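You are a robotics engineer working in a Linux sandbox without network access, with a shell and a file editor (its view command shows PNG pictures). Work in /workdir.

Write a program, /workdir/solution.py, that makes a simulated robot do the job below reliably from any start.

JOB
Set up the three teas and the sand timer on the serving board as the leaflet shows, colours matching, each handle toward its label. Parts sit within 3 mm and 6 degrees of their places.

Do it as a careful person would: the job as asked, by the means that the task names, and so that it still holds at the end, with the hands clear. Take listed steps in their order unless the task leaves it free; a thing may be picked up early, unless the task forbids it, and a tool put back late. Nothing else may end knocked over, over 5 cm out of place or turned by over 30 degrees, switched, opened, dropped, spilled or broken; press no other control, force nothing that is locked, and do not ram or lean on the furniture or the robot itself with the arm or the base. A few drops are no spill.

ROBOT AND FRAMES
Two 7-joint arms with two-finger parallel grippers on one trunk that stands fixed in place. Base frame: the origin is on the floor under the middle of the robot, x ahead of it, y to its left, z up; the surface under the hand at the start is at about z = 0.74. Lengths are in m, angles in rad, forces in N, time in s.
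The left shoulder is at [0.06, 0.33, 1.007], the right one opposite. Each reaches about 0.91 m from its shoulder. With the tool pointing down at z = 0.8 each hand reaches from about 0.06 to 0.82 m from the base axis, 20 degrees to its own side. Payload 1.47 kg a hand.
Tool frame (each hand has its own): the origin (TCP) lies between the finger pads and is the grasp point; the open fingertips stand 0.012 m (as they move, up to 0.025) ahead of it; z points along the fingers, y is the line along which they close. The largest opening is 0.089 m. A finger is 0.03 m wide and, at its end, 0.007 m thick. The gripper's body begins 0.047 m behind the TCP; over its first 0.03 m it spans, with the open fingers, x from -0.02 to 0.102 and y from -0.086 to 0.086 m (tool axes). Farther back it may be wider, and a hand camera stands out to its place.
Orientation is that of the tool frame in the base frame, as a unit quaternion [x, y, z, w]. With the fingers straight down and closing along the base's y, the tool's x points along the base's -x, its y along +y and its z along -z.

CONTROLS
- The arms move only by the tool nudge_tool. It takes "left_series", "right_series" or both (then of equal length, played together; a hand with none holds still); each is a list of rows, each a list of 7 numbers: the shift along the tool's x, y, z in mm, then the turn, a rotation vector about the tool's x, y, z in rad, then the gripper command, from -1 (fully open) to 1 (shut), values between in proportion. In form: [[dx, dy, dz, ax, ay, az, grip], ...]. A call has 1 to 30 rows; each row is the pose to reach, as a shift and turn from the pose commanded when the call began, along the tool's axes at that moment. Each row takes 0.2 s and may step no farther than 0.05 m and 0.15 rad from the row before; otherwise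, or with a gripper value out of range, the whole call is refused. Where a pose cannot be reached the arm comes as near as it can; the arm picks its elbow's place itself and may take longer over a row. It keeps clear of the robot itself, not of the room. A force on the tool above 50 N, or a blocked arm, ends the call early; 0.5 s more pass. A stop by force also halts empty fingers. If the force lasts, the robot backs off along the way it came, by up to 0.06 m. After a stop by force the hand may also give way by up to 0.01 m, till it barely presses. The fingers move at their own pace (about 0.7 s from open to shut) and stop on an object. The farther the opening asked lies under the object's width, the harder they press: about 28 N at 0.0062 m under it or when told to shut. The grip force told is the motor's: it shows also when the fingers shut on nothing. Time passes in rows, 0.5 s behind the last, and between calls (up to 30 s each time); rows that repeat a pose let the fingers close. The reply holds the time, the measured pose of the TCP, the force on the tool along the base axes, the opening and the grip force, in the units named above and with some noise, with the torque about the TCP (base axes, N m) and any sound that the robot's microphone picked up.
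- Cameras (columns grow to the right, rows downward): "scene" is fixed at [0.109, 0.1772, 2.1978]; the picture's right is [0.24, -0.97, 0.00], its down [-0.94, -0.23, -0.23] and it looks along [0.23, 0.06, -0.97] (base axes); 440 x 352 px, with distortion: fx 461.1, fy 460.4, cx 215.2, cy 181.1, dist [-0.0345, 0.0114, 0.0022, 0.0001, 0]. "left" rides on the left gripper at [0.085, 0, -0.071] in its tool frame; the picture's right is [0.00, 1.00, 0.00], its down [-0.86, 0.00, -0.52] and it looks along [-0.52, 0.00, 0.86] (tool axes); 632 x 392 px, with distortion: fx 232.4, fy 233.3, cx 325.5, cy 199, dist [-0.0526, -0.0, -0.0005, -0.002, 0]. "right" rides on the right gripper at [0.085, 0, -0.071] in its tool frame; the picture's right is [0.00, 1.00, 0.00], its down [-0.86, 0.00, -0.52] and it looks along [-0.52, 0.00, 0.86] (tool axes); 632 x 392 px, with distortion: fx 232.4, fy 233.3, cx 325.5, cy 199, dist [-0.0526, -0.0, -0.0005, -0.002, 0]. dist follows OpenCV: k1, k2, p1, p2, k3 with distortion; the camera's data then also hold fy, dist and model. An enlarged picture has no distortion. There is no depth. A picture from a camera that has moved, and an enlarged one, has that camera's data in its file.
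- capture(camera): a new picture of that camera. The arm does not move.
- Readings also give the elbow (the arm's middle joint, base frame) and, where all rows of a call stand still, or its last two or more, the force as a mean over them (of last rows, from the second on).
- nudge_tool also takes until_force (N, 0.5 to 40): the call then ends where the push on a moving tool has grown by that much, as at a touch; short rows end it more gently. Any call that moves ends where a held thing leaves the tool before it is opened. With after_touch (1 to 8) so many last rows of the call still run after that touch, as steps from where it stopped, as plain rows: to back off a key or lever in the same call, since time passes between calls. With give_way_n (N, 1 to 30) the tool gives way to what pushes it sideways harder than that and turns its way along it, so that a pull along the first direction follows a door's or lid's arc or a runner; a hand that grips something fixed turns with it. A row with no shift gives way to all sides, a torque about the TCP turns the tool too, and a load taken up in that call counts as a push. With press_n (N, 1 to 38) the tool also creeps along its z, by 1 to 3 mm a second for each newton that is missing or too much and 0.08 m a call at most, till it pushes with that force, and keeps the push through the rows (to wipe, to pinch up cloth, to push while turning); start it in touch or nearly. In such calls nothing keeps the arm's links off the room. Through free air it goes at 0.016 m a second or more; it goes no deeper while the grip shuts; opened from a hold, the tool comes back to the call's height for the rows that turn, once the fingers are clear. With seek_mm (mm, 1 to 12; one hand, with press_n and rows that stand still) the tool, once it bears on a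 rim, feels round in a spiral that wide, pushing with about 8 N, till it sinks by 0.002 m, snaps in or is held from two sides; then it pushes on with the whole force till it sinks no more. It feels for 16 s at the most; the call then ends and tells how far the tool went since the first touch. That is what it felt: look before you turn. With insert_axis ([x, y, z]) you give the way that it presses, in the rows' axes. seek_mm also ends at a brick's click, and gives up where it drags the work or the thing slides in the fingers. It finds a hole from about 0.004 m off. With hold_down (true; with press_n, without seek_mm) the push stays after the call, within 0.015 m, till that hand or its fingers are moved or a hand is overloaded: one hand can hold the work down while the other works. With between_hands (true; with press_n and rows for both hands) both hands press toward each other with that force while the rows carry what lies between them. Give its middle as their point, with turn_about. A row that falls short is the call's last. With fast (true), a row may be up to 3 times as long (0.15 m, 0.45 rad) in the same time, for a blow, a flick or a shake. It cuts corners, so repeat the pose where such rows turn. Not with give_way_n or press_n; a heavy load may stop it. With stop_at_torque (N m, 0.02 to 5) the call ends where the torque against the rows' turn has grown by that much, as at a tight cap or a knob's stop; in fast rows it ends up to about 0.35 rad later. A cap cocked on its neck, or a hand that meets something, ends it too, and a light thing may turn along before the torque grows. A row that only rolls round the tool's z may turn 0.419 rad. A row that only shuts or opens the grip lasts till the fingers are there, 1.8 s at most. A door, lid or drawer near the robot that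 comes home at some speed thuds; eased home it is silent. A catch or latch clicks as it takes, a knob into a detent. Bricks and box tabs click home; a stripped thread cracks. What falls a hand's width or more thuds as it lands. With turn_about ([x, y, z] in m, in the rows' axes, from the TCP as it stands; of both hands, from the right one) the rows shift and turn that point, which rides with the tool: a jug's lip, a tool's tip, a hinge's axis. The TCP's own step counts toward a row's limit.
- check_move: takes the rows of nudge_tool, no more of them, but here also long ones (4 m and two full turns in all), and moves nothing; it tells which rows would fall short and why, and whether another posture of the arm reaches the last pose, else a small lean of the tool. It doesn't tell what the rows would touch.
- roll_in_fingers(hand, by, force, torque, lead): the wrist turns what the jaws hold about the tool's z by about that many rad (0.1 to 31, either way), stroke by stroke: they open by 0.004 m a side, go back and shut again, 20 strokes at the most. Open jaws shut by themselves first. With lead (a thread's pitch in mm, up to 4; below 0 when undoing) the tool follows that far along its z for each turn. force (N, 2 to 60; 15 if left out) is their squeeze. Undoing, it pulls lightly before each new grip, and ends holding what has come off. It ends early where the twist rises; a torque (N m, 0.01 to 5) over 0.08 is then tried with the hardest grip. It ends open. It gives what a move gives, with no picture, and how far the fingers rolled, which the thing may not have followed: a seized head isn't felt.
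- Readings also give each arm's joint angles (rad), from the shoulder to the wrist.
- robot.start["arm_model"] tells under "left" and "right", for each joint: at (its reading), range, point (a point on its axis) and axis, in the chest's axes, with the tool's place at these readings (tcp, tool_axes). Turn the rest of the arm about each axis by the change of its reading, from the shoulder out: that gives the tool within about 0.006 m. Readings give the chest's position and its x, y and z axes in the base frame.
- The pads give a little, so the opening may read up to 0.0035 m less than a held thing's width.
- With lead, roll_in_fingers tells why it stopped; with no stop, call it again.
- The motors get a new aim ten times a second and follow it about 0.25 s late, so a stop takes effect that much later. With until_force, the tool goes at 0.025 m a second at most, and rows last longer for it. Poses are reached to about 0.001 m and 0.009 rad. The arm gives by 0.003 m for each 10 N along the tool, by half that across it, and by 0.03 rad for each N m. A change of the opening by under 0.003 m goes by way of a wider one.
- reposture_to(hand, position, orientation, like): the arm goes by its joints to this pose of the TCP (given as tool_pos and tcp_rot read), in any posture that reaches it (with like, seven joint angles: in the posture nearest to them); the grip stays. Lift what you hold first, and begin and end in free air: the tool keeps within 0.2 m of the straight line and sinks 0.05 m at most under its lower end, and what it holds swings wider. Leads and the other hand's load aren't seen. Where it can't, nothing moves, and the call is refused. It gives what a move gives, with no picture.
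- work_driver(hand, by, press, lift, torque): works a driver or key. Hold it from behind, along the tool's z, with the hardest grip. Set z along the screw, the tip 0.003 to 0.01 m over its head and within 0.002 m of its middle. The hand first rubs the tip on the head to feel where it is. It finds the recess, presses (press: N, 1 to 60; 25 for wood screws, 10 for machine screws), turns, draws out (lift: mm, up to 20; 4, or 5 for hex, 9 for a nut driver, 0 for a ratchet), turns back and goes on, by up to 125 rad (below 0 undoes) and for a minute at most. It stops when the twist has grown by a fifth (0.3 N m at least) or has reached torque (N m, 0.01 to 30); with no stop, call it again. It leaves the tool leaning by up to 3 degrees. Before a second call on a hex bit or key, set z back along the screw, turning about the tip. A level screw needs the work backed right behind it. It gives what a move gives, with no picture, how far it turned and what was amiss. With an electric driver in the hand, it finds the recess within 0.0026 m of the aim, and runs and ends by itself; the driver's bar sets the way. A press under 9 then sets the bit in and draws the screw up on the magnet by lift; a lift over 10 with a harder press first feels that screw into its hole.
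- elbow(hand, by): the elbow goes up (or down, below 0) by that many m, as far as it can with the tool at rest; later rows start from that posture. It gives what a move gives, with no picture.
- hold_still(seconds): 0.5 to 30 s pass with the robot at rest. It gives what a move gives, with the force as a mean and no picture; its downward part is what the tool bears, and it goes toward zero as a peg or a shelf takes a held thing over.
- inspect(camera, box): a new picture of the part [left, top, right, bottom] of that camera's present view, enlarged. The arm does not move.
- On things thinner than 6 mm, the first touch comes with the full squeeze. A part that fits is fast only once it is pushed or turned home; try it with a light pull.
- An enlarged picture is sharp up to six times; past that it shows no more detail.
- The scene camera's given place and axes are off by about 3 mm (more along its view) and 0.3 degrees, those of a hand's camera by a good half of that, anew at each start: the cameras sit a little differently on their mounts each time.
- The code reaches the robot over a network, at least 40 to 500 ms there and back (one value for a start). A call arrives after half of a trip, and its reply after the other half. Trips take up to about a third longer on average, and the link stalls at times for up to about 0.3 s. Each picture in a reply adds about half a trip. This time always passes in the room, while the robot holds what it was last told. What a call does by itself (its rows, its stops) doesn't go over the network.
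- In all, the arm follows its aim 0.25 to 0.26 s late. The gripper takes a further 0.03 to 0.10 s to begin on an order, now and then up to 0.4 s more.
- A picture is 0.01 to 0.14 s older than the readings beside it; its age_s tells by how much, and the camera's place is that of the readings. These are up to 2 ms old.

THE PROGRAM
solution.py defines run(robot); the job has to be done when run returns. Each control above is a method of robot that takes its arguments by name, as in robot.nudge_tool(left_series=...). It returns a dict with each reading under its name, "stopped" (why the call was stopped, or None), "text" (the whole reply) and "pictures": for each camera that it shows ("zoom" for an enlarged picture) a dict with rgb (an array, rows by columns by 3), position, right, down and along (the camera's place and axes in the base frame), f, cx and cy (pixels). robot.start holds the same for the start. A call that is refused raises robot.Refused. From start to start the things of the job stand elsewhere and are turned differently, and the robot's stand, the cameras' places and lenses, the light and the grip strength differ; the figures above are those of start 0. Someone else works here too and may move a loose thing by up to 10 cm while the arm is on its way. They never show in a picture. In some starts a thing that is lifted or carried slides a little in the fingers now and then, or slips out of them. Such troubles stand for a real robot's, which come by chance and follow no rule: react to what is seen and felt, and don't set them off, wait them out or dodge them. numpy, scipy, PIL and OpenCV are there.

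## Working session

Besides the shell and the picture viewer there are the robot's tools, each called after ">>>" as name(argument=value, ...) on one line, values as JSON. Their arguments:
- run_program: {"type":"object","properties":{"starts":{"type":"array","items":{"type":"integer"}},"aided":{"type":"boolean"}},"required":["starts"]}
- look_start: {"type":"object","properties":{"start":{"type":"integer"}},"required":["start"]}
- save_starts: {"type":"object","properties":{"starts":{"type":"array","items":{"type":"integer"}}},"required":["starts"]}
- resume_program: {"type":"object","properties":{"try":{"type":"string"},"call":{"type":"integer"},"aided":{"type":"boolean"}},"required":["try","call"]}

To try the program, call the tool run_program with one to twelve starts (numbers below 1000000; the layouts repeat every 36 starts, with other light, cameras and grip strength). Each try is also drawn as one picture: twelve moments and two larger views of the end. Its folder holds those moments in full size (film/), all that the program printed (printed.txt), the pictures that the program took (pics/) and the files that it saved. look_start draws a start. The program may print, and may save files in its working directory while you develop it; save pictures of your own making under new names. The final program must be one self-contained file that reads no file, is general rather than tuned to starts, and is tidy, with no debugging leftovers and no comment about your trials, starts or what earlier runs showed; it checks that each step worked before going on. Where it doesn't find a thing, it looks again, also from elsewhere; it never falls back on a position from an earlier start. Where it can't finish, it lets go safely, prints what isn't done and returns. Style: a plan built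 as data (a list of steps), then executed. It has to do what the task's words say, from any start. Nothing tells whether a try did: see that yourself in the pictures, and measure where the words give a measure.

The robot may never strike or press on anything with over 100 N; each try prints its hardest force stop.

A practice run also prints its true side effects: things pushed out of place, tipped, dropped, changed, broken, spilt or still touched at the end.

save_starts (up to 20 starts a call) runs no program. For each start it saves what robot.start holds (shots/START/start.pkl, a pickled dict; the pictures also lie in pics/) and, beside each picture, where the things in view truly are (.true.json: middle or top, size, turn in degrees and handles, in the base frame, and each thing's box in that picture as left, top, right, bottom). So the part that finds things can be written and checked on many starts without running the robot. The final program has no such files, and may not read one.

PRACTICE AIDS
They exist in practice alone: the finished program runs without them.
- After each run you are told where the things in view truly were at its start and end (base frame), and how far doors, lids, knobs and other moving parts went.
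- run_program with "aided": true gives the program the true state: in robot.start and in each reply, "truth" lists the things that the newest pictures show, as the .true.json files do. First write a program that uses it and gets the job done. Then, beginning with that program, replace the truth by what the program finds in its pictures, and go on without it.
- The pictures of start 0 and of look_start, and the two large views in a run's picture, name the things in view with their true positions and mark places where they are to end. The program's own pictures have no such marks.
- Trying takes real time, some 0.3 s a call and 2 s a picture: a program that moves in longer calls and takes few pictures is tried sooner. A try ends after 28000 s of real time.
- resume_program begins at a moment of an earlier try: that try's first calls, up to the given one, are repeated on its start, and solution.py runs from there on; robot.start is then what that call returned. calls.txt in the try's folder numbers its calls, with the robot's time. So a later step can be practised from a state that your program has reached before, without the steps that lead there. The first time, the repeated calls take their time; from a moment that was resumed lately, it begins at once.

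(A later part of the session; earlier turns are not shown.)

```bash
cd /workdir
grep -E -A4 'INJECT' runs/020_start43/debug.txt | grep -E 'fallen|INJ' | cut -c1-150; grep -E -A3 'c506|c507|c508' runs/020_start43/debug.txt | grep -E '^\[' | head -3 | cut -c1-150;  grep -m1 SHORT runs/020_start43/debug.txt | cut -c1-420; echo; sed -n '/INJECT/,$p' runs/020_start47/debug.txt | grep -E '^ ?\[' | head -22 | cut -c1-140
```

```text
[c211 p40 t360] INJECT tip glass
[c342 p69 t572] INJECT tip green strainer
[c500 p104 t811] INJECT tip timer
[c509 p106 t820]    fallen timer [0.421 0.208 0.775] lean 95
[c509 p106 t820]       truth fallen est-true [80.44 -4.88 18.52] tilt 90 
[c520 p106 t845] SHORT right hand would fall short: row 4, 5 (row 4: the arm would meet the other arm; short by 0.029 m and 0.017 rad; no clear posture reaches the last pose from here; it does with the tool turned by [0.14, -0.017, 0.227] rad about the base axes)

[c220 p40 t363] INJECT tip glass
[c221 p40 t365] PRINT glass on ring 1: the glass slipped out of the fingers
[c231 p42 t374]    missing [('glass', None)]
[c231 p42 t374]    fallen glass [0.509 0.006 0.783] lean 93
[c231 p42 t374]       truth fallen est-true [128.81  50.15  -5.62] tilt 0 
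[c233 p42 t386] glass on ring 1 left cost 0.0 tilt 0 [ 0.383 -0.046  0.74 ]
 [c243 p43 t404]       pink strainer moved [0.48 0.01] score 0.78 share 1.00
 [c243 p43 t404]       glass moved [-1.83  2.06] score 0.58 share 1.00
[c243 p43 t404]       glass moved [-8.26  0.9 ] score 0.28 share 1.00
[c251 p45 t411]    missing [('glass', None)]
[c251 p45 t411]    fallen glass [ 0.43  -0.109  0.764] lean 85
[c251 p45 t411]       truth fallen est-true [ 1.19 -2.13 -3.  ] tilt 88 
[c251 p45 t411] PRINT glass on ring 1: the glass is not where it was
[c255 p45 t423] PRINT glass on ring 1: the glass is out of reach
[c259 p45 t432] PRINT glass on ring 1: the glass is out of reach
[c263 p45 t440] PRINT glass on ring 1: the glass is out of reach
[c267 p45 t448] PRINT glass on ring 1: the glass is out of reach
[c271 p45 t456] PRINT not done: glass on ring 1
[c271 p45 t456] PRINT not done: glass on ring 2
[c271 p45 t456] PRINT not done: glass on ring 3
[c271 p45 t456] PRINT not done: black strainer on ring 1
[c271 p45 t456] PRINT not done: green strainer on ring 2
```

```bash
cd /workdir && ls && wc -l src/*.py && cat build.sh && ls runs | tail -20
```

```text
build.sh
dev
lay.py
pics
plot.py
reach.py
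runs
shots
solution.py
src
start0
v
  302 src/10_geometry.py
  274 src/20_vision.py
  235 src/30_finding.py
  271 src/40_planning.py
  137 src/50_arm.py
  500 src/60_job.py
 1719 total
cd /workdir
if [ -n "$1" ]; then cat src/*.py > solution.py; for h in "$@"; do cat dev/$h.py >> solution.py; done; else cat src/*.py | grep -v '#DBG' > solution.py; fi
python -c "import ast;ast.parse(open('solution.py').read())"
016_start5
016_start8
017_start38
017_start39
017_start43
017_start47
017_start50
017_start51
017_start54
017_start55
017_start57
017_start59
017_start60
017_start61
018_start54
019_start1
019_start43
020_start43
020_start47
020_start54
```

```bash
cd /workdir && cat src/10_geometry.py src/20_vision.py
```

```text
"""Sets up three teas and a sand timer on the serving board, in the leaflet's order.

The hand cameras find every thing by fitting its outline to the edges in their pictures. Each step
of the plan takes one part, measures how it hangs in the fingers, sets it on its seat by touch and
looks whether it sits right. Lengths are in metres, except in the tables marked as millimetres.
"""
import contextlib
import functools
import itertools
from collections import Counter
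from dataclasses import dataclass

import cv2
import numpy as np
from scipy.interpolate import CubicSpline
from scipy.ndimage import maximum_filter
from scipy.optimize import least_squares, linear_sum_assignment
from scipy.spatial.transform import Rotation

MM = 1e-3
DEG = np.pi / 180
EX, EY, EZ = np.eye(3)
TABLE_Z = 0.74


# ---------------------------------------------------------------- frames

def frame(position=(0, 0, 0), turn=(0, 0, 0)):
    """A 4 x 4 pose from a position and a rotation vector."""
    pose = np.eye(4)
    pose[:3, :3] = Rotation.from_rotvec(turn).as_matrix()
    pose[:3, 3] = position
    return pose


def upright(position, yaw=0.0):
    return frame(position, EZ * yaw)


def apply(pose, points):
    return np.asarray(points) @ pose[:3, :3].T + pose[:3, 3]


def inverse(pose):
    return np.linalg.inv(pose)


def shifted(pose, shift):
    return frame(shift) @ pose


def displaced(pose, twist, pivot):
    """The pose shifted by twist[:3] and turned by twist[3:] about a pivot."""
    return frame(pivot + twist[:3], twist[3:]) @ shifted(pose, -pivot)


def turn_of(pose):
    return Rotation.from_matrix(pose[:3, :3]).as_rotvec()


def yaw_of(pose):
    return np.arctan2(pose[1, 0] - pose[0, 1], pose[0, 0] + pose[1, 1])


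def lean_of(pose):
    return np.arccos(np.clip(pose[2, 2], -1, 1))


def wrap(angle):
    return (angle + np.pi) % (2 * np.pi) - np.pi


def norm(vectors):
    return np.linalg.norm(vectors, axis=-1)


def unit(vectors):
    return vectors / np.maximum(norm(vectors), 1e-12)[..., None]


def slide(direction, extent):
    """A freedom of a fit: a shift of up to that extent along a direction."""
    return np.r_[direction, 0, 0, 0] * extent


def swivel(axis, extent):
    """A freedom of a fit: a turn of up to that angle about an axis."""
    return np.r_[0, 0, 0, axis] * extent


def on_plane(extent):
    return [slide(EX, extent), slide(EY, extent)]


# ---------------------------------------------------------------- shapes

def circle(radius, height, count=48, centre=(0, 0)):
    """Points on a level circle and their tangents, as rows of six numbers."""
    angle = np.arange(count) * 2 * np.pi / count
    cos, sin, zero = np.cos(angle), np.sin(angle), np.zeros(count)
    return np.c_[centre[0] + radius * cos, centre[1] + radius * sin, height + zero, -sin, cos, zero]


def polyline(corners, spacing):
    """Points along straight pieces and their tangents, as rows of six numbers."""
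    rows = []
    for start, end in itertools.pairwise(np.asarray(corners, float)):
        count = max(1, round(norm(end - start) / spacing))
        share = (np.arange(count)[:, None] + 0.5) / count
        rows.append(np.c_[start + share * (end - start), np.tile(unit(end - start), (count, 1))])
    return np.vstack(rows)


class RoundShape:
    """A turned part with its foot at the origin; all arguments are (radius, height) in mm.

    hull is its profile, rims are the circles that show as edges, bands those that show only from
    near, flanks the cones whose silhouette shows, and handle is the middle line of a tube on the side of -y.
    """
    TUBE = 2.9 * MM

    def __init__(self, hull, rims, bands=(), flanks=(), handle=()):
        self.hull = np.array(hull) * MM
        self.radius, self.height = self.hull.max(axis=0)
        self.rims = np.vstack([circle(r * MM, z * MM, 48 if r > 10 else 20) for r, z in rims])
        self.bands = [circle(r * MM, z * MM) for r, z in bands]
        self.flanks = np.array(flanks) * MM
        profile = polyline([(0, 0, 0), *[(r, 0, z) for r, z in self.hull], (0, 0, self.height)], 1.4 * MM)
        self.skin = np.vstack([circle(r, z, int(r / (0.22 * MM)) + 1)[:, :3] for r, _, z in profile[:, :3]])
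        if handle:
            curve = CubicSpline(np.linspace(0, 1, len(handle)), [(0, -r * MM, z * MM) for r, z in handle])
            self.handle = polyline(curve(np.linspace(0, 1, 61)), 1)
            tube = [self.handle[:, :3] + np.array(side) * self.TUBE for side in itertools.product((-1, 0, 1), repeat=3)]
            self.skin = np.vstack([self.skin, *tube])

    def edges(self, eye):
        rows = [self.rims, *self.bands] if norm(eye) < 0.26 else [self.rims]
        for (r0, z0), (r1, z1) in self.flanks:
            cos = (r0 + (r1 - r0) / (z1 - z0) * (eye[2] - z0)) / max(norm(eye[:2]), 1e-6)
            if abs(cos) < 0.95:
                for angle in np.arctan2(eye[1], eye[0]) + np.array([-1, 1]) * np.arccos(cos):
                    out = np.array([np.cos(angle), np.sin(angle), 0])
                    rows.append(polyline([out * r0 + EZ * z0, out * r1 + EZ * z1], 4 * MM))
        return np.vstack(rows)

    def handle_edges(self, eye):
        middle, tangents = self.handle[:, :3], self.handle[:, 3:]
        across = unit(np.cross(tangents, eye - middle))
        rows = np.vstack([np.c_[middle + side * self.TUBE * across, tangents] for side in (-1, 1)])
        apart = norm(np.cross(unit(rows[:, :3] - eye)[:, None], middle - eye)).min(axis=1)
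        return rows[apart > 0.93 * self.TUBE]

    def hides(self, points, eye):
        """Which points (in the part's frame) the part covers from that eye."""
        ray = unit(eye - points)
        nearest = ((EZ * self.height / 2 - points) * ray).sum(axis=1)
        along = np.maximum(nearest - 0.06, 0)[:, None] + np.arange(1, 120, 1.5) * MM
        probe = points[:, None] + ray[:, None] * along[..., None]
        wall = np.interp(probe[..., 2], self.hull[:, 1], self.hull[:, 0], left=0)
        return ((norm(probe[..., :2]) < wall - 0.5 * MM) & (probe[..., 2] < self.height - 1.5 * MM)).any(axis=1)


class FlatShape:
    """A thing whose edges are the same from every side; skin holds points all over its upper face."""
    height = 0.0

    def __init__(self, skin, *rows):
        self.skin, self.rows = skin, np.vstack(rows)

    def edges(self, eye):
        return self.rows

    def hides(self, points, eye):
        return np.zeros(len(points), bool)


def grid(low, high, spacing):
    """Points that fill a box, no farther apart than the spacing."""
    counts = np.ceil(np.subtract(high, low) / spacing).astype(int) + 1
    steps = [np.linspace(*limits) for limits in zip(low, high, counts)]
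    return np.stack(np.meshgrid(*steps, indexing="ij"), axis=-1).reshape(-1, len(steps))


def rectangle(half_x, half_y, height):
    return [(i * half_x, j * half_y, height) for i, j in ((-1, -1), (1, -1), (1, 1), (-1, 1), (-1, -1))]


BOARD_HALF = np.array([180, 70]) * MM
BOARD_FLOOR, BOARD_TOP = 12 * MM, 20 * MM
TEA_RINGS = np.array([(-125, 16), (-30, 16), (65, 16)]) * MM
TIMER_RING = np.array([143, 16]) * MM
LABEL_Y = -52 * MM
LEAFLET_HALF, LEAFLET_DEPTH, LEAFLET_HEIGHT = 210 * MM, 151 * MM, 267 * MM


def on_leaflet(x, up):
    """A point on the leaflet's face, which leans back from the origin; up runs from 0 to 1."""
    return x, up * LEAFLET_DEPTH, np.interp(up, [0, 1], [3 * MM, LEAFLET_HEIGHT])


SHAPES = {
    "holder": RoundShape(
        hull=[(30, 0), (30, 3), (23, 9), (23, 12), (29, 16), (29, 62), (29.8, 64)],
        rims=[(29.8, 62.4), (28.6, 62.4), (30, 1)], flanks=[((29, 18), (29, 60))],
        bands=[(28.85, 56.2), (29.05, 55), (28.9, 23.85), (29.1, 22.6), (28.85, 16.45)],
        handle=[(29.8, 53.2), (41.4, 59.3), (47.5, 59.6), (55.7, 53.8), (56.4, 43.3), (54.3, 34.9), (42.7, 25.7),
                (29.7, 25.5)]),
    "glass": RoundShape(
        hull=[(24, 0), (25, 2), (29, 98)],
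        rims=[(29.1, 98.3), (26.6, 98.3), (25.1, 2.4)], flanks=[((25.3, 8), (28.6, 90))]),
    "strainer": RoundShape(
        hull=[(20.5, 0), (25, 46), (30, 46.5), (30, 48.5), (26, 48.6), (26, 59)],
        rims=[(25.95, 58.4), (22.15, 58.4), (29.75, 47.5), (20.45, 1.6)], flanks=[((20.8, 3), (25, 44))]),
    "lid": RoundShape(
        hull=[(21, 0), (21, 6.9), (27, 7), (27, 10.4), (7, 13), (7, 27)],
        rims=[(26.75, 10.4), (26.75, 7.6), (6.9, 26.8)], flanks=[((7, 15), (7, 25))]),
    "timer": RoundShape(
        hull=[(16, 0), (16, 6), (11, 6.1), (11, 69.9), (16, 70), (16, 76)],
        rims=[(15.9, 75.55), (15.9, 70.25), (15.9, 6.1), (15.9, 1)]),
    "board": FlatShape(
        grid((*-BOARD_HALF, BOARD_TOP), (*BOARD_HALF, BOARD_TOP), 1.4 * MM),
        polyline(rectangle(*BOARD_HALF, BOARD_TOP), 8 * MM),
        *[circle(r * MM, z * MM, centre=ring) for ring in TEA_RINGS for r, z in ((34.6, 18.1), (31, 16.6))],
        *[circle(r * MM, z * MM, 32, TIMER_RING) for r, z in ((20.4, 20.2), (16.8, 18.7))]),
    "leaflet": FlatShape(
        np.column_stack(on_leaflet(*grid((-LEAFLET_HALF, 0), (LEAFLET_HALF, 1.3), (1.4 * MM, 0.009)).T)),
        *[polyline([on_leaflet(-LEAFLET_HALF, up), on_leaflet(LEAFLET_HALF, up)], 16 * MM) for up in (0, 0.46, 0.9, 1)],
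        *[polyline([on_leaflet(x * MM, 0), on_leaflet(x * MM, 0.9)], 12 * MM) for x in (-210, -100, 0, 100, 210)]),
}


@dataclass(eq=False)
class Thing:
    kind: str
    pose: np.ndarray
    colour: str | None = None

    @property
    def shape(self):
        return SHAPES[self.kind]

    @property
    def foot(self):
        return self.pose[:3, 3]

    @property
    def top(self):
        return apply(self.pose, EZ * self.shape.height)

    @property
    def middle(self):
        return (self.foot + self.top) / 2

    @property
    def lies(self):
        return lean_of(self.pose) > 45 * DEG

    def leeway(self, extent):
        """The freedoms of a fit: a shift over the table; the board may also turn, and a fallen part also tip."""
        if self.kind == "board":
            return on_plane(extent) + [swivel(EZ, DEG)]
        tipping = [slide(EZ, extent), swivel(self.pose[:3, 0], 5 * DEG), swivel(self.pose[:3, 1], 5 * DEG)]
        return on_plane(extent) + (tipping if lean_of(self.pose) > 0.01 * DEG else [])

    def at(self, pose):
        return Thing(self.kind, pose, self.colour)

    def hides(self, points, eye):
        local = inverse(self.pose)
        return self.shape.hides(apply(local, points), apply(local, eye))

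    def __str__(self):
        return f"{self.colour} {self.kind}" if self.colour else self.kind


# ---------------------------------------------------------------- the hand

MAX_OPENING = 0.089
CAMERA_AT = np.array([0.085, 0.0, -0.071])
CAMERA_ON_HAND = frame(CAMERA_AT, -31.14 * DEG * EY) @ frame(turn=90 * DEG * EZ)


def fingertip(opening):
    """How far the fingertips stand ahead of the TCP."""
    return np.interp(opening, [0, 0.015, 0.04, 0.06, 0.075, 0.089], [25, 24.6, 23.3, 20.5, 17, 12]) * MM


def hand_boxes(opening):
    """The hand as boxes (low corner, high corner) in the tool frame; the finger plates come first."""
    half, tip = opening / 2 / MM, fingertip(opening) / MM
    elbow = min(half + 51, 86)
    finger = [((-16, half, tip - 41), (16, half + 9, tip)),
              ((-9, half + 9, tip - 41), (9, half + 15, tip - 8)),
              ((-16, half + 2, tip - 56), (16, half + 21, tip - 41)),
              ((-16, half - 8, tip - 72), (16, half + 14, tip - 56)),
              ((-8, half + 14, tip - 68), (8, half + 38, tip - 53)),
              ((-8, 45, tip - 100), (8, elbow, tip - 67))]
    boxes = [box for low, high in finger
             for box in ((low, high), ((low[0], -high[1], low[2]), (high[0], -low[1], high[2])))]
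    boxes += [((-21, -53, -55), (23, 53, -47)), ((-21, -53, -150), (35, 53, -55)), ((-50, -18, -115), (-21, 18, -72)),
              ((35, -8, -125), (75, 8, -85)), ((68, -16, -104), (112, 16, -60))]
    return np.array(boxes) * MM


# ---------------------------------------------------------------- pictures

def contrast_field(rgb):
    """The structure tensor (xx, xy, yy) of a colour picture, relative to its local brightness."""
    red, green, blue = cv2.split(cv2.GaussianBlur(rgb, (0, 0), 0.7))
    grey = (red + green + blue) / 3
    layers = cv2.merge([grey, 1.2 * (red - green), (red + green) / 2 - blue])
    light = 8 * (cv2.GaussianBlur(grey, (0, 0), 6) + 25)[..., None]
    dx, dy = cv2.Sobel(layers, -1, 1, 0) / light, cv2.Sobel(layers, -1, 0, 1) / light
    return cv2.merge([(dx * dx).sum(axis=2), (dx * dy).sum(axis=2), (dy * dy).sum(axis=2)])


def direction_field(tensor, noise):
    """Edge directions as doubled angles, with a length from 0 (no edge) to 1 (a clear edge)."""
    xx, xy, yy = cv2.split(tensor)
    return cv2.merge([xx - yy, 2 * xy]) / (xx + yy + np.float32(noise ** 2))[..., None]


def sample(image, pixels, method=cv2.INTER_LINEAR):
    """The picture's values at pixels of shape (rows, columns, 2)."""
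    return cv2.remap(image, pixels.astype(np.float32), None, method)


def given_pose(picture):
    axes = np.column_stack([picture[name] for name in ("right", "down", "along")])
    return frame(picture["position"], Rotation.from_matrix(axes).as_rotvec())


class Camera:
    """The errors of a hand camera's given poses: bias is fixed in the base frame, mount rides with the hand."""

    def __init__(self):
        self.on_hand, self.bias, self.mount = CAMERA_ON_HAND, np.eye(4), np.eye(4)
        self.rows, self.gaps = [np.eye(3, 6, 3)], [np.zeros((3, 2))]

    def compare(self, given, hand):
        """Learns the bias, and the given pose on the hand, from the tool's pose at the time of a picture."""
        expected = hand @ CAMERA_ON_HAND
        self.rows.append(np.c_[np.eye(3), hand[:3, :3]])
        self.gaps.append(np.c_[(given - expected)[:3, 3], turn_of(given @ inverse(expected))])
        bias, offset = np.split(np.linalg.lstsq(np.vstack(self.rows), np.vstack(self.gaps), rcond=None)[0], 2)
        self.bias, self.on_hand = frame(*bias.T), displaced(CAMERA_ON_HAND, offset.T.ravel(), CAMERA_AT)

    def unbiased(self, given):
        pose = np.eye(4)
        pose[:3, :3], pose[:3, 3] = self.bias[:3, :3].T @ given[:3, :3], (given - self.bias)[:3, 3]
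        return pose


class View:
    """A hand camera's picture, taken with the fingers at some opening."""

    def __init__(self, picture, camera, opening):
        self.given, self.camera, self.opening = given_pose(picture), camera, opening
        self.focus = np.array([picture["f"], picture.get("fy", picture["f"])])
        self.centre = np.array([picture["cx"], picture["cy"]])
        self.distortion = picture.get("dist", (0, 0, 0, 0, 0))
        self.rgb = picture["rgb"].astype(np.float32)
        self.size = np.array(self.rgb.shape[1::-1])
        self.tensor = contrast_field(self.rgb)
        strength = np.sqrt(self.tensor[..., 0] + self.tensor[..., 2])
        self.noise = max(3 * float(np.percentile(strength, 35)), 0.012)
        self.blurred = {}

    def directions(self, blur):
        blur = round(blur, 1)
        if blur not in self.blurred:
            self.blurred[blur] = cv2.GaussianBlur(direction_field(self.tensor, self.noise), (0, 0), blur)
        return self.blurred[blur]

    @property
    def pose(self):
        return self.camera.unbiased(self.given) @ self.camera.mount

    @property
    def hand(self):
        return self.camera.unbiased(self.given) @ inverse(self.camera.on_hand)

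    @property
    def eye(self):
        return self.pose[:3, 3]

    def project(self, points):
        local = apply(inverse(self.pose), points)
        x, y = np.moveaxis(np.clip(local[..., :2] / np.maximum(local[..., 2:], 1e-3), -2, 2), -1, 0)
        k1, k2, p1, p2, k3 = self.distortion
        if k1:
            r2 = np.minimum(x * x + y * y, 4)
            radial = 1 + r2 * (k1 + r2 * (k2 + r2 * k3))
            x, y = (x * radial + 2 * p1 * x * y + p2 * (r2 + 2 * x * x),
                    y * radial + 2 * p2 * x * y + p1 * (r2 + 2 * y * y))
        return np.stack([x, y], axis=-1) * self.focus + self.centre

    def frames(self, pixels, margin=3):
        return ((pixels > margin) & (pixels < self.size - 1 - margin)).all(axis=-1)

    def behind_hand(self, points):
        """Which points the fingers or the palm cover."""
        local = inverse(self.hand)
        eye, boxes = apply(local, self.eye), hand_boxes(self.opening)[:-2]
        ray = (apply(local, points) - eye)[:, None] + 1e-9
        low, high = (boxes[:, 0] - MM - eye) / ray, (boxes[:, 1] + MM - eye) / ray
        enter, leave = np.minimum(low, high).max(axis=2), np.maximum(low, high).min(axis=2)
        return ((enter < leave) & (enter < 1) & (leave > 0)).any(axis=1)

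    def shows(self, points, things=()):
        """Which points lie in the picture, covered neither by the hand nor by one of the things."""
        seen = self.frames(self.project(points))
        seen[seen] = ~self.behind_hand(points[seen])
        rays = unit(points - self.eye)
        for thing in things:
            near = seen & (norm(np.cross(rays, thing.middle - self.eye)) < 0.06)
            if near.any():
                seen[near] = ~thing.hides(points[near], self.eye)
        return seen

    def colours(self, points, things=()):
        points = points[self.shows(points, things)]
        return sample(self.rgb, self.project(points)[None])[0] if len(points) else np.zeros((0, 3))

    def rectified(self, corner, cell, shape, height):
        """The picture laid on a level plane (rows along x, columns along y), and where it is valid."""
        rows, columns = np.indices(shape, dtype=np.float32)
        points = np.dstack([corner[0] + cell * rows, corner[1] + cell * columns, np.full(shape, height)])
        pixels = self.project(points)
        valid = self.frames(pixels)
        coarse = self.behind_hand(points[::4, ::4].reshape(-1, 3)).reshape(points[::4, ::4].shape[:2])
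        valid &= ~np.kron(maximum_filter(coarse, 3), np.ones((4, 4), bool))[:shape[0], :shape[1]]
        return cv2.remap(self.rgb, pixels.astype(np.float32), None, cv2.INTER_LINEAR,
                         borderMode=cv2.BORDER_REPLICATE), valid


class Outline:
    """The edges that a thing should show in a view, and how they move when the thing does."""

    def __init__(self, view, thing, others=(), parts=("body",)):
        eye, shape = apply(inverse(thing.pose), view.eye), thing.shape
        rows = np.vstack([shape.edges(eye) if part == "body" else shape.handle_edges(eye) for part in parts])
        rows = rows[~shape.hides(rows[:, :3], eye)]
        points, tangents = apply(thing.pose, rows[:, :3]), rows[:, 3:] @ thing.pose[:3, :3].T
        seen = view.shows(points, others)
        self.view, self.points, self.share = view, points[seen], seen.mean() if len(seen) else 0.0
        self.pixels = view.project(self.points)
        along = unit(view.project(self.points + 1e-4 * tangents[seen]) - self.pixels)
        self.normals = along[:, ::-1] * (-1, 1)
        self.doubled = np.c_[self.normals[:, 0] ** 2 - self.normals[:, 1] ** 2, 2 * self.normals.prod(axis=1)]

    def __len__(self):
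        return len(self.points)

    def flow(self, twists, pivot):
        """Pixel shifts, of shape (twists, points, 2), that the twists give."""
        speed = twists[:, None, :3] + np.cross(twists[:, None, 3:], self.points - pivot)
        return (self.view.project(self.points + 0.01 * speed) - self.pixels) / 0.01

    def slopes(self, twists, pivot):
        """Pixel shifts along the normals, of shape (points, twists), that the twists give."""
        return (self.flow(twists, pivot) * self.normals).sum(axis=2).T

    def support(self, shifts=0.0, blur=0.6):
        """How clearly each point, moved by the shifts, lies on an edge of its own direction."""
        pixels = (self.pixels + shifts).reshape(-1, len(self), 2)
        return (sample(self.view.directions(blur), pixels) * self.doubled).sum(axis=2)

    def offsets(self, reach):
        """The distance in pixels along each normal to the nearest clear edge, NaN where there is none."""
        steps = np.arange(-reach, reach + 0.05, 0.1)
        pixels = self.pixels[:, None] + self.normals[:, None] * steps[:, None]
        xx, xy, yy = np.moveaxis(sample(self.view.tensor, pixels, cv2.INTER_CUBIC), -1, 0)
        nx, ny = self.normals.T[..., None]
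        across = xx * nx * nx + 2 * xy * nx * ny + yy * ny * ny
        peak = (across == maximum_filter(across, (1, 7))) & (across > 0.75 * (xx + yy))
        peak &= across > (0.7 * self.view.noise) ** 2
        peak[:, [0, -1]] = False
        best = np.argmax(peak * np.abs(across) ** 0.25 * np.exp(-(steps / reach) ** 2), axis=1)
        return np.where(peak.any(axis=1), steps[best], np.nan)


def outlines(views, thing, others=(), parts=("body",)):
    found = [Outline(view, thing, others, parts) for view in views]
    return [outline for outline in found if len(outline) >= 10]


def match(views, thing, others=(), parts=("body",)):
    """How well the pictures show the thing at its pose, from 0 to 1."""
    found = outlines(views, thing, others, parts)
    return sum(o.support().sum() for o in found) / (sum(map(len, found)) + 15)


def solve_robustly(rows, offsets, taken):
    """The step that brings model edges onto seen edges, with little weight on strays.

    A spring pulls each freedom back against what was taken of it; it decides where the edges tell little.
    """
    rows, offsets = rows[np.isfinite(offsets)], offsets[np.isfinite(offsets)]
    step, spring = np.zeros(len(taken)), 15 * np.eye(len(taken))
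    for scale in (2.0, 1.0, 0.6, 0.5, 0.5):
        weighted = rows.T / (1 + ((offsets - rows @ step) / scale) ** 2)
        step = np.linalg.solve(weighted @ rows + spring, weighted @ offsets - spring @ taken)
    return step


def search(views, thing, freedoms, others=()):
    """The thing moved, within its freedoms, to about where the pictures support it best."""
    twists, scale = np.array(freedoms), 1.0
    trials = np.random.default_rng(0).uniform(-1, 1, (min(25 * 3 ** len(twists), 1500), len(twists)))
    trials[0] = 0
    while found := outlines(views, thing, others):
        flows = [outline.flow(twists * scale, thing.top) for outline in found]
        spreads = [np.sqrt((flow ** 2).sum(axis=2).mean(axis=1).max()) for flow in flows]
        score = sum(outline.support(np.tensordot(trials, flow, 1), max(0.6, spread / 9)).sum(axis=1)
                    for outline, flow, spread in zip(found, flows, spreads))
        best = trials[np.argmax(score * (1 - 0.03 * norm(trials) ** 2))]
        thing = thing.at(displaced(thing.pose, best @ twists * scale, thing.top))
        if max(spreads) < 2.5:
            break
        scale *= 0.3 if len(twists) < 3 else 0.5
    return thing


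def refine(views, thing, freedoms, others=(), parts=("body",), reaches=(2.5, 1.5, 1.2)):
    """The thing moved, within its freedoms, exactly onto the edges nearby."""
    twists, taken = np.array(freedoms), np.zeros(len(freedoms))
    for reach in reaches:
        found = outlines(views, thing, others, parts)
        if not found:
            break
        rows = np.vstack([o.slopes(twists, thing.top) for o in found])
        offsets = np.concatenate([o.offsets(reach) for o in found])
        step = solve_robustly(rows, offsets, taken)
        taken += step
        thing = thing.at(displaced(thing.pose, step @ twists, thing.top))
    return thing


def fit(views, thing, freedoms, others=()):
    """The thing fitted to the pictures, and how well they show it there."""
    thing = refine(views, search(views, thing, freedoms, others), freedoms, others)
    return thing, match(views, thing, others)


def fit_handle(views, thing, others=(), span=np.pi):
    """The holder turned about its axis, by up to span, to where its handle shows, and how well."""
    def turned(angle):
        return thing.at(thing.pose @ upright((0, 0, 0), angle))

    handle = ("handle",)
    angles = np.linspace(-span, span, 2 * min(round(span / (0.5 * DEG)), 90) + 1)
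    best = turned(max(angles, key=lambda angle: match(views, turned(angle), others, handle)))
    best = refine(views, best, [swivel(thing.pose[:3, 2], 3 * DEG)], others, handle)
    return best, match(views, best, others, handle)


def fit_load(view, load):
    """A held part fitted to a picture; it may have slid along the pads, or turned between them."""
    closing = view.hand[:3, 1]

    def freedoms(along, sinking, pitching):
        return [slide(unit(np.cross(closing, EZ)), along), slide(closing, MM), slide(EZ, sinking),
                swivel(closing, pitching)]

    def fitted(searched):
        found = refine([view], search([view], load, searched), slight, reaches=(4, 3, 2, 1.5, 1.2))
        return found, match([view], found)

    slight = freedoms(2 * MM, MM, DEG)
    best = fitted(slight[:2])
    for extent, good_enough in ((8, 0.75), (18, 0.45)):
        if best[1] < good_enough:
            wider = fitted(freedoms(extent * MM, extent * MM, extent * DEG))
            best = wider if wider[1] > best[1] + 0.12 else best
    return best
```

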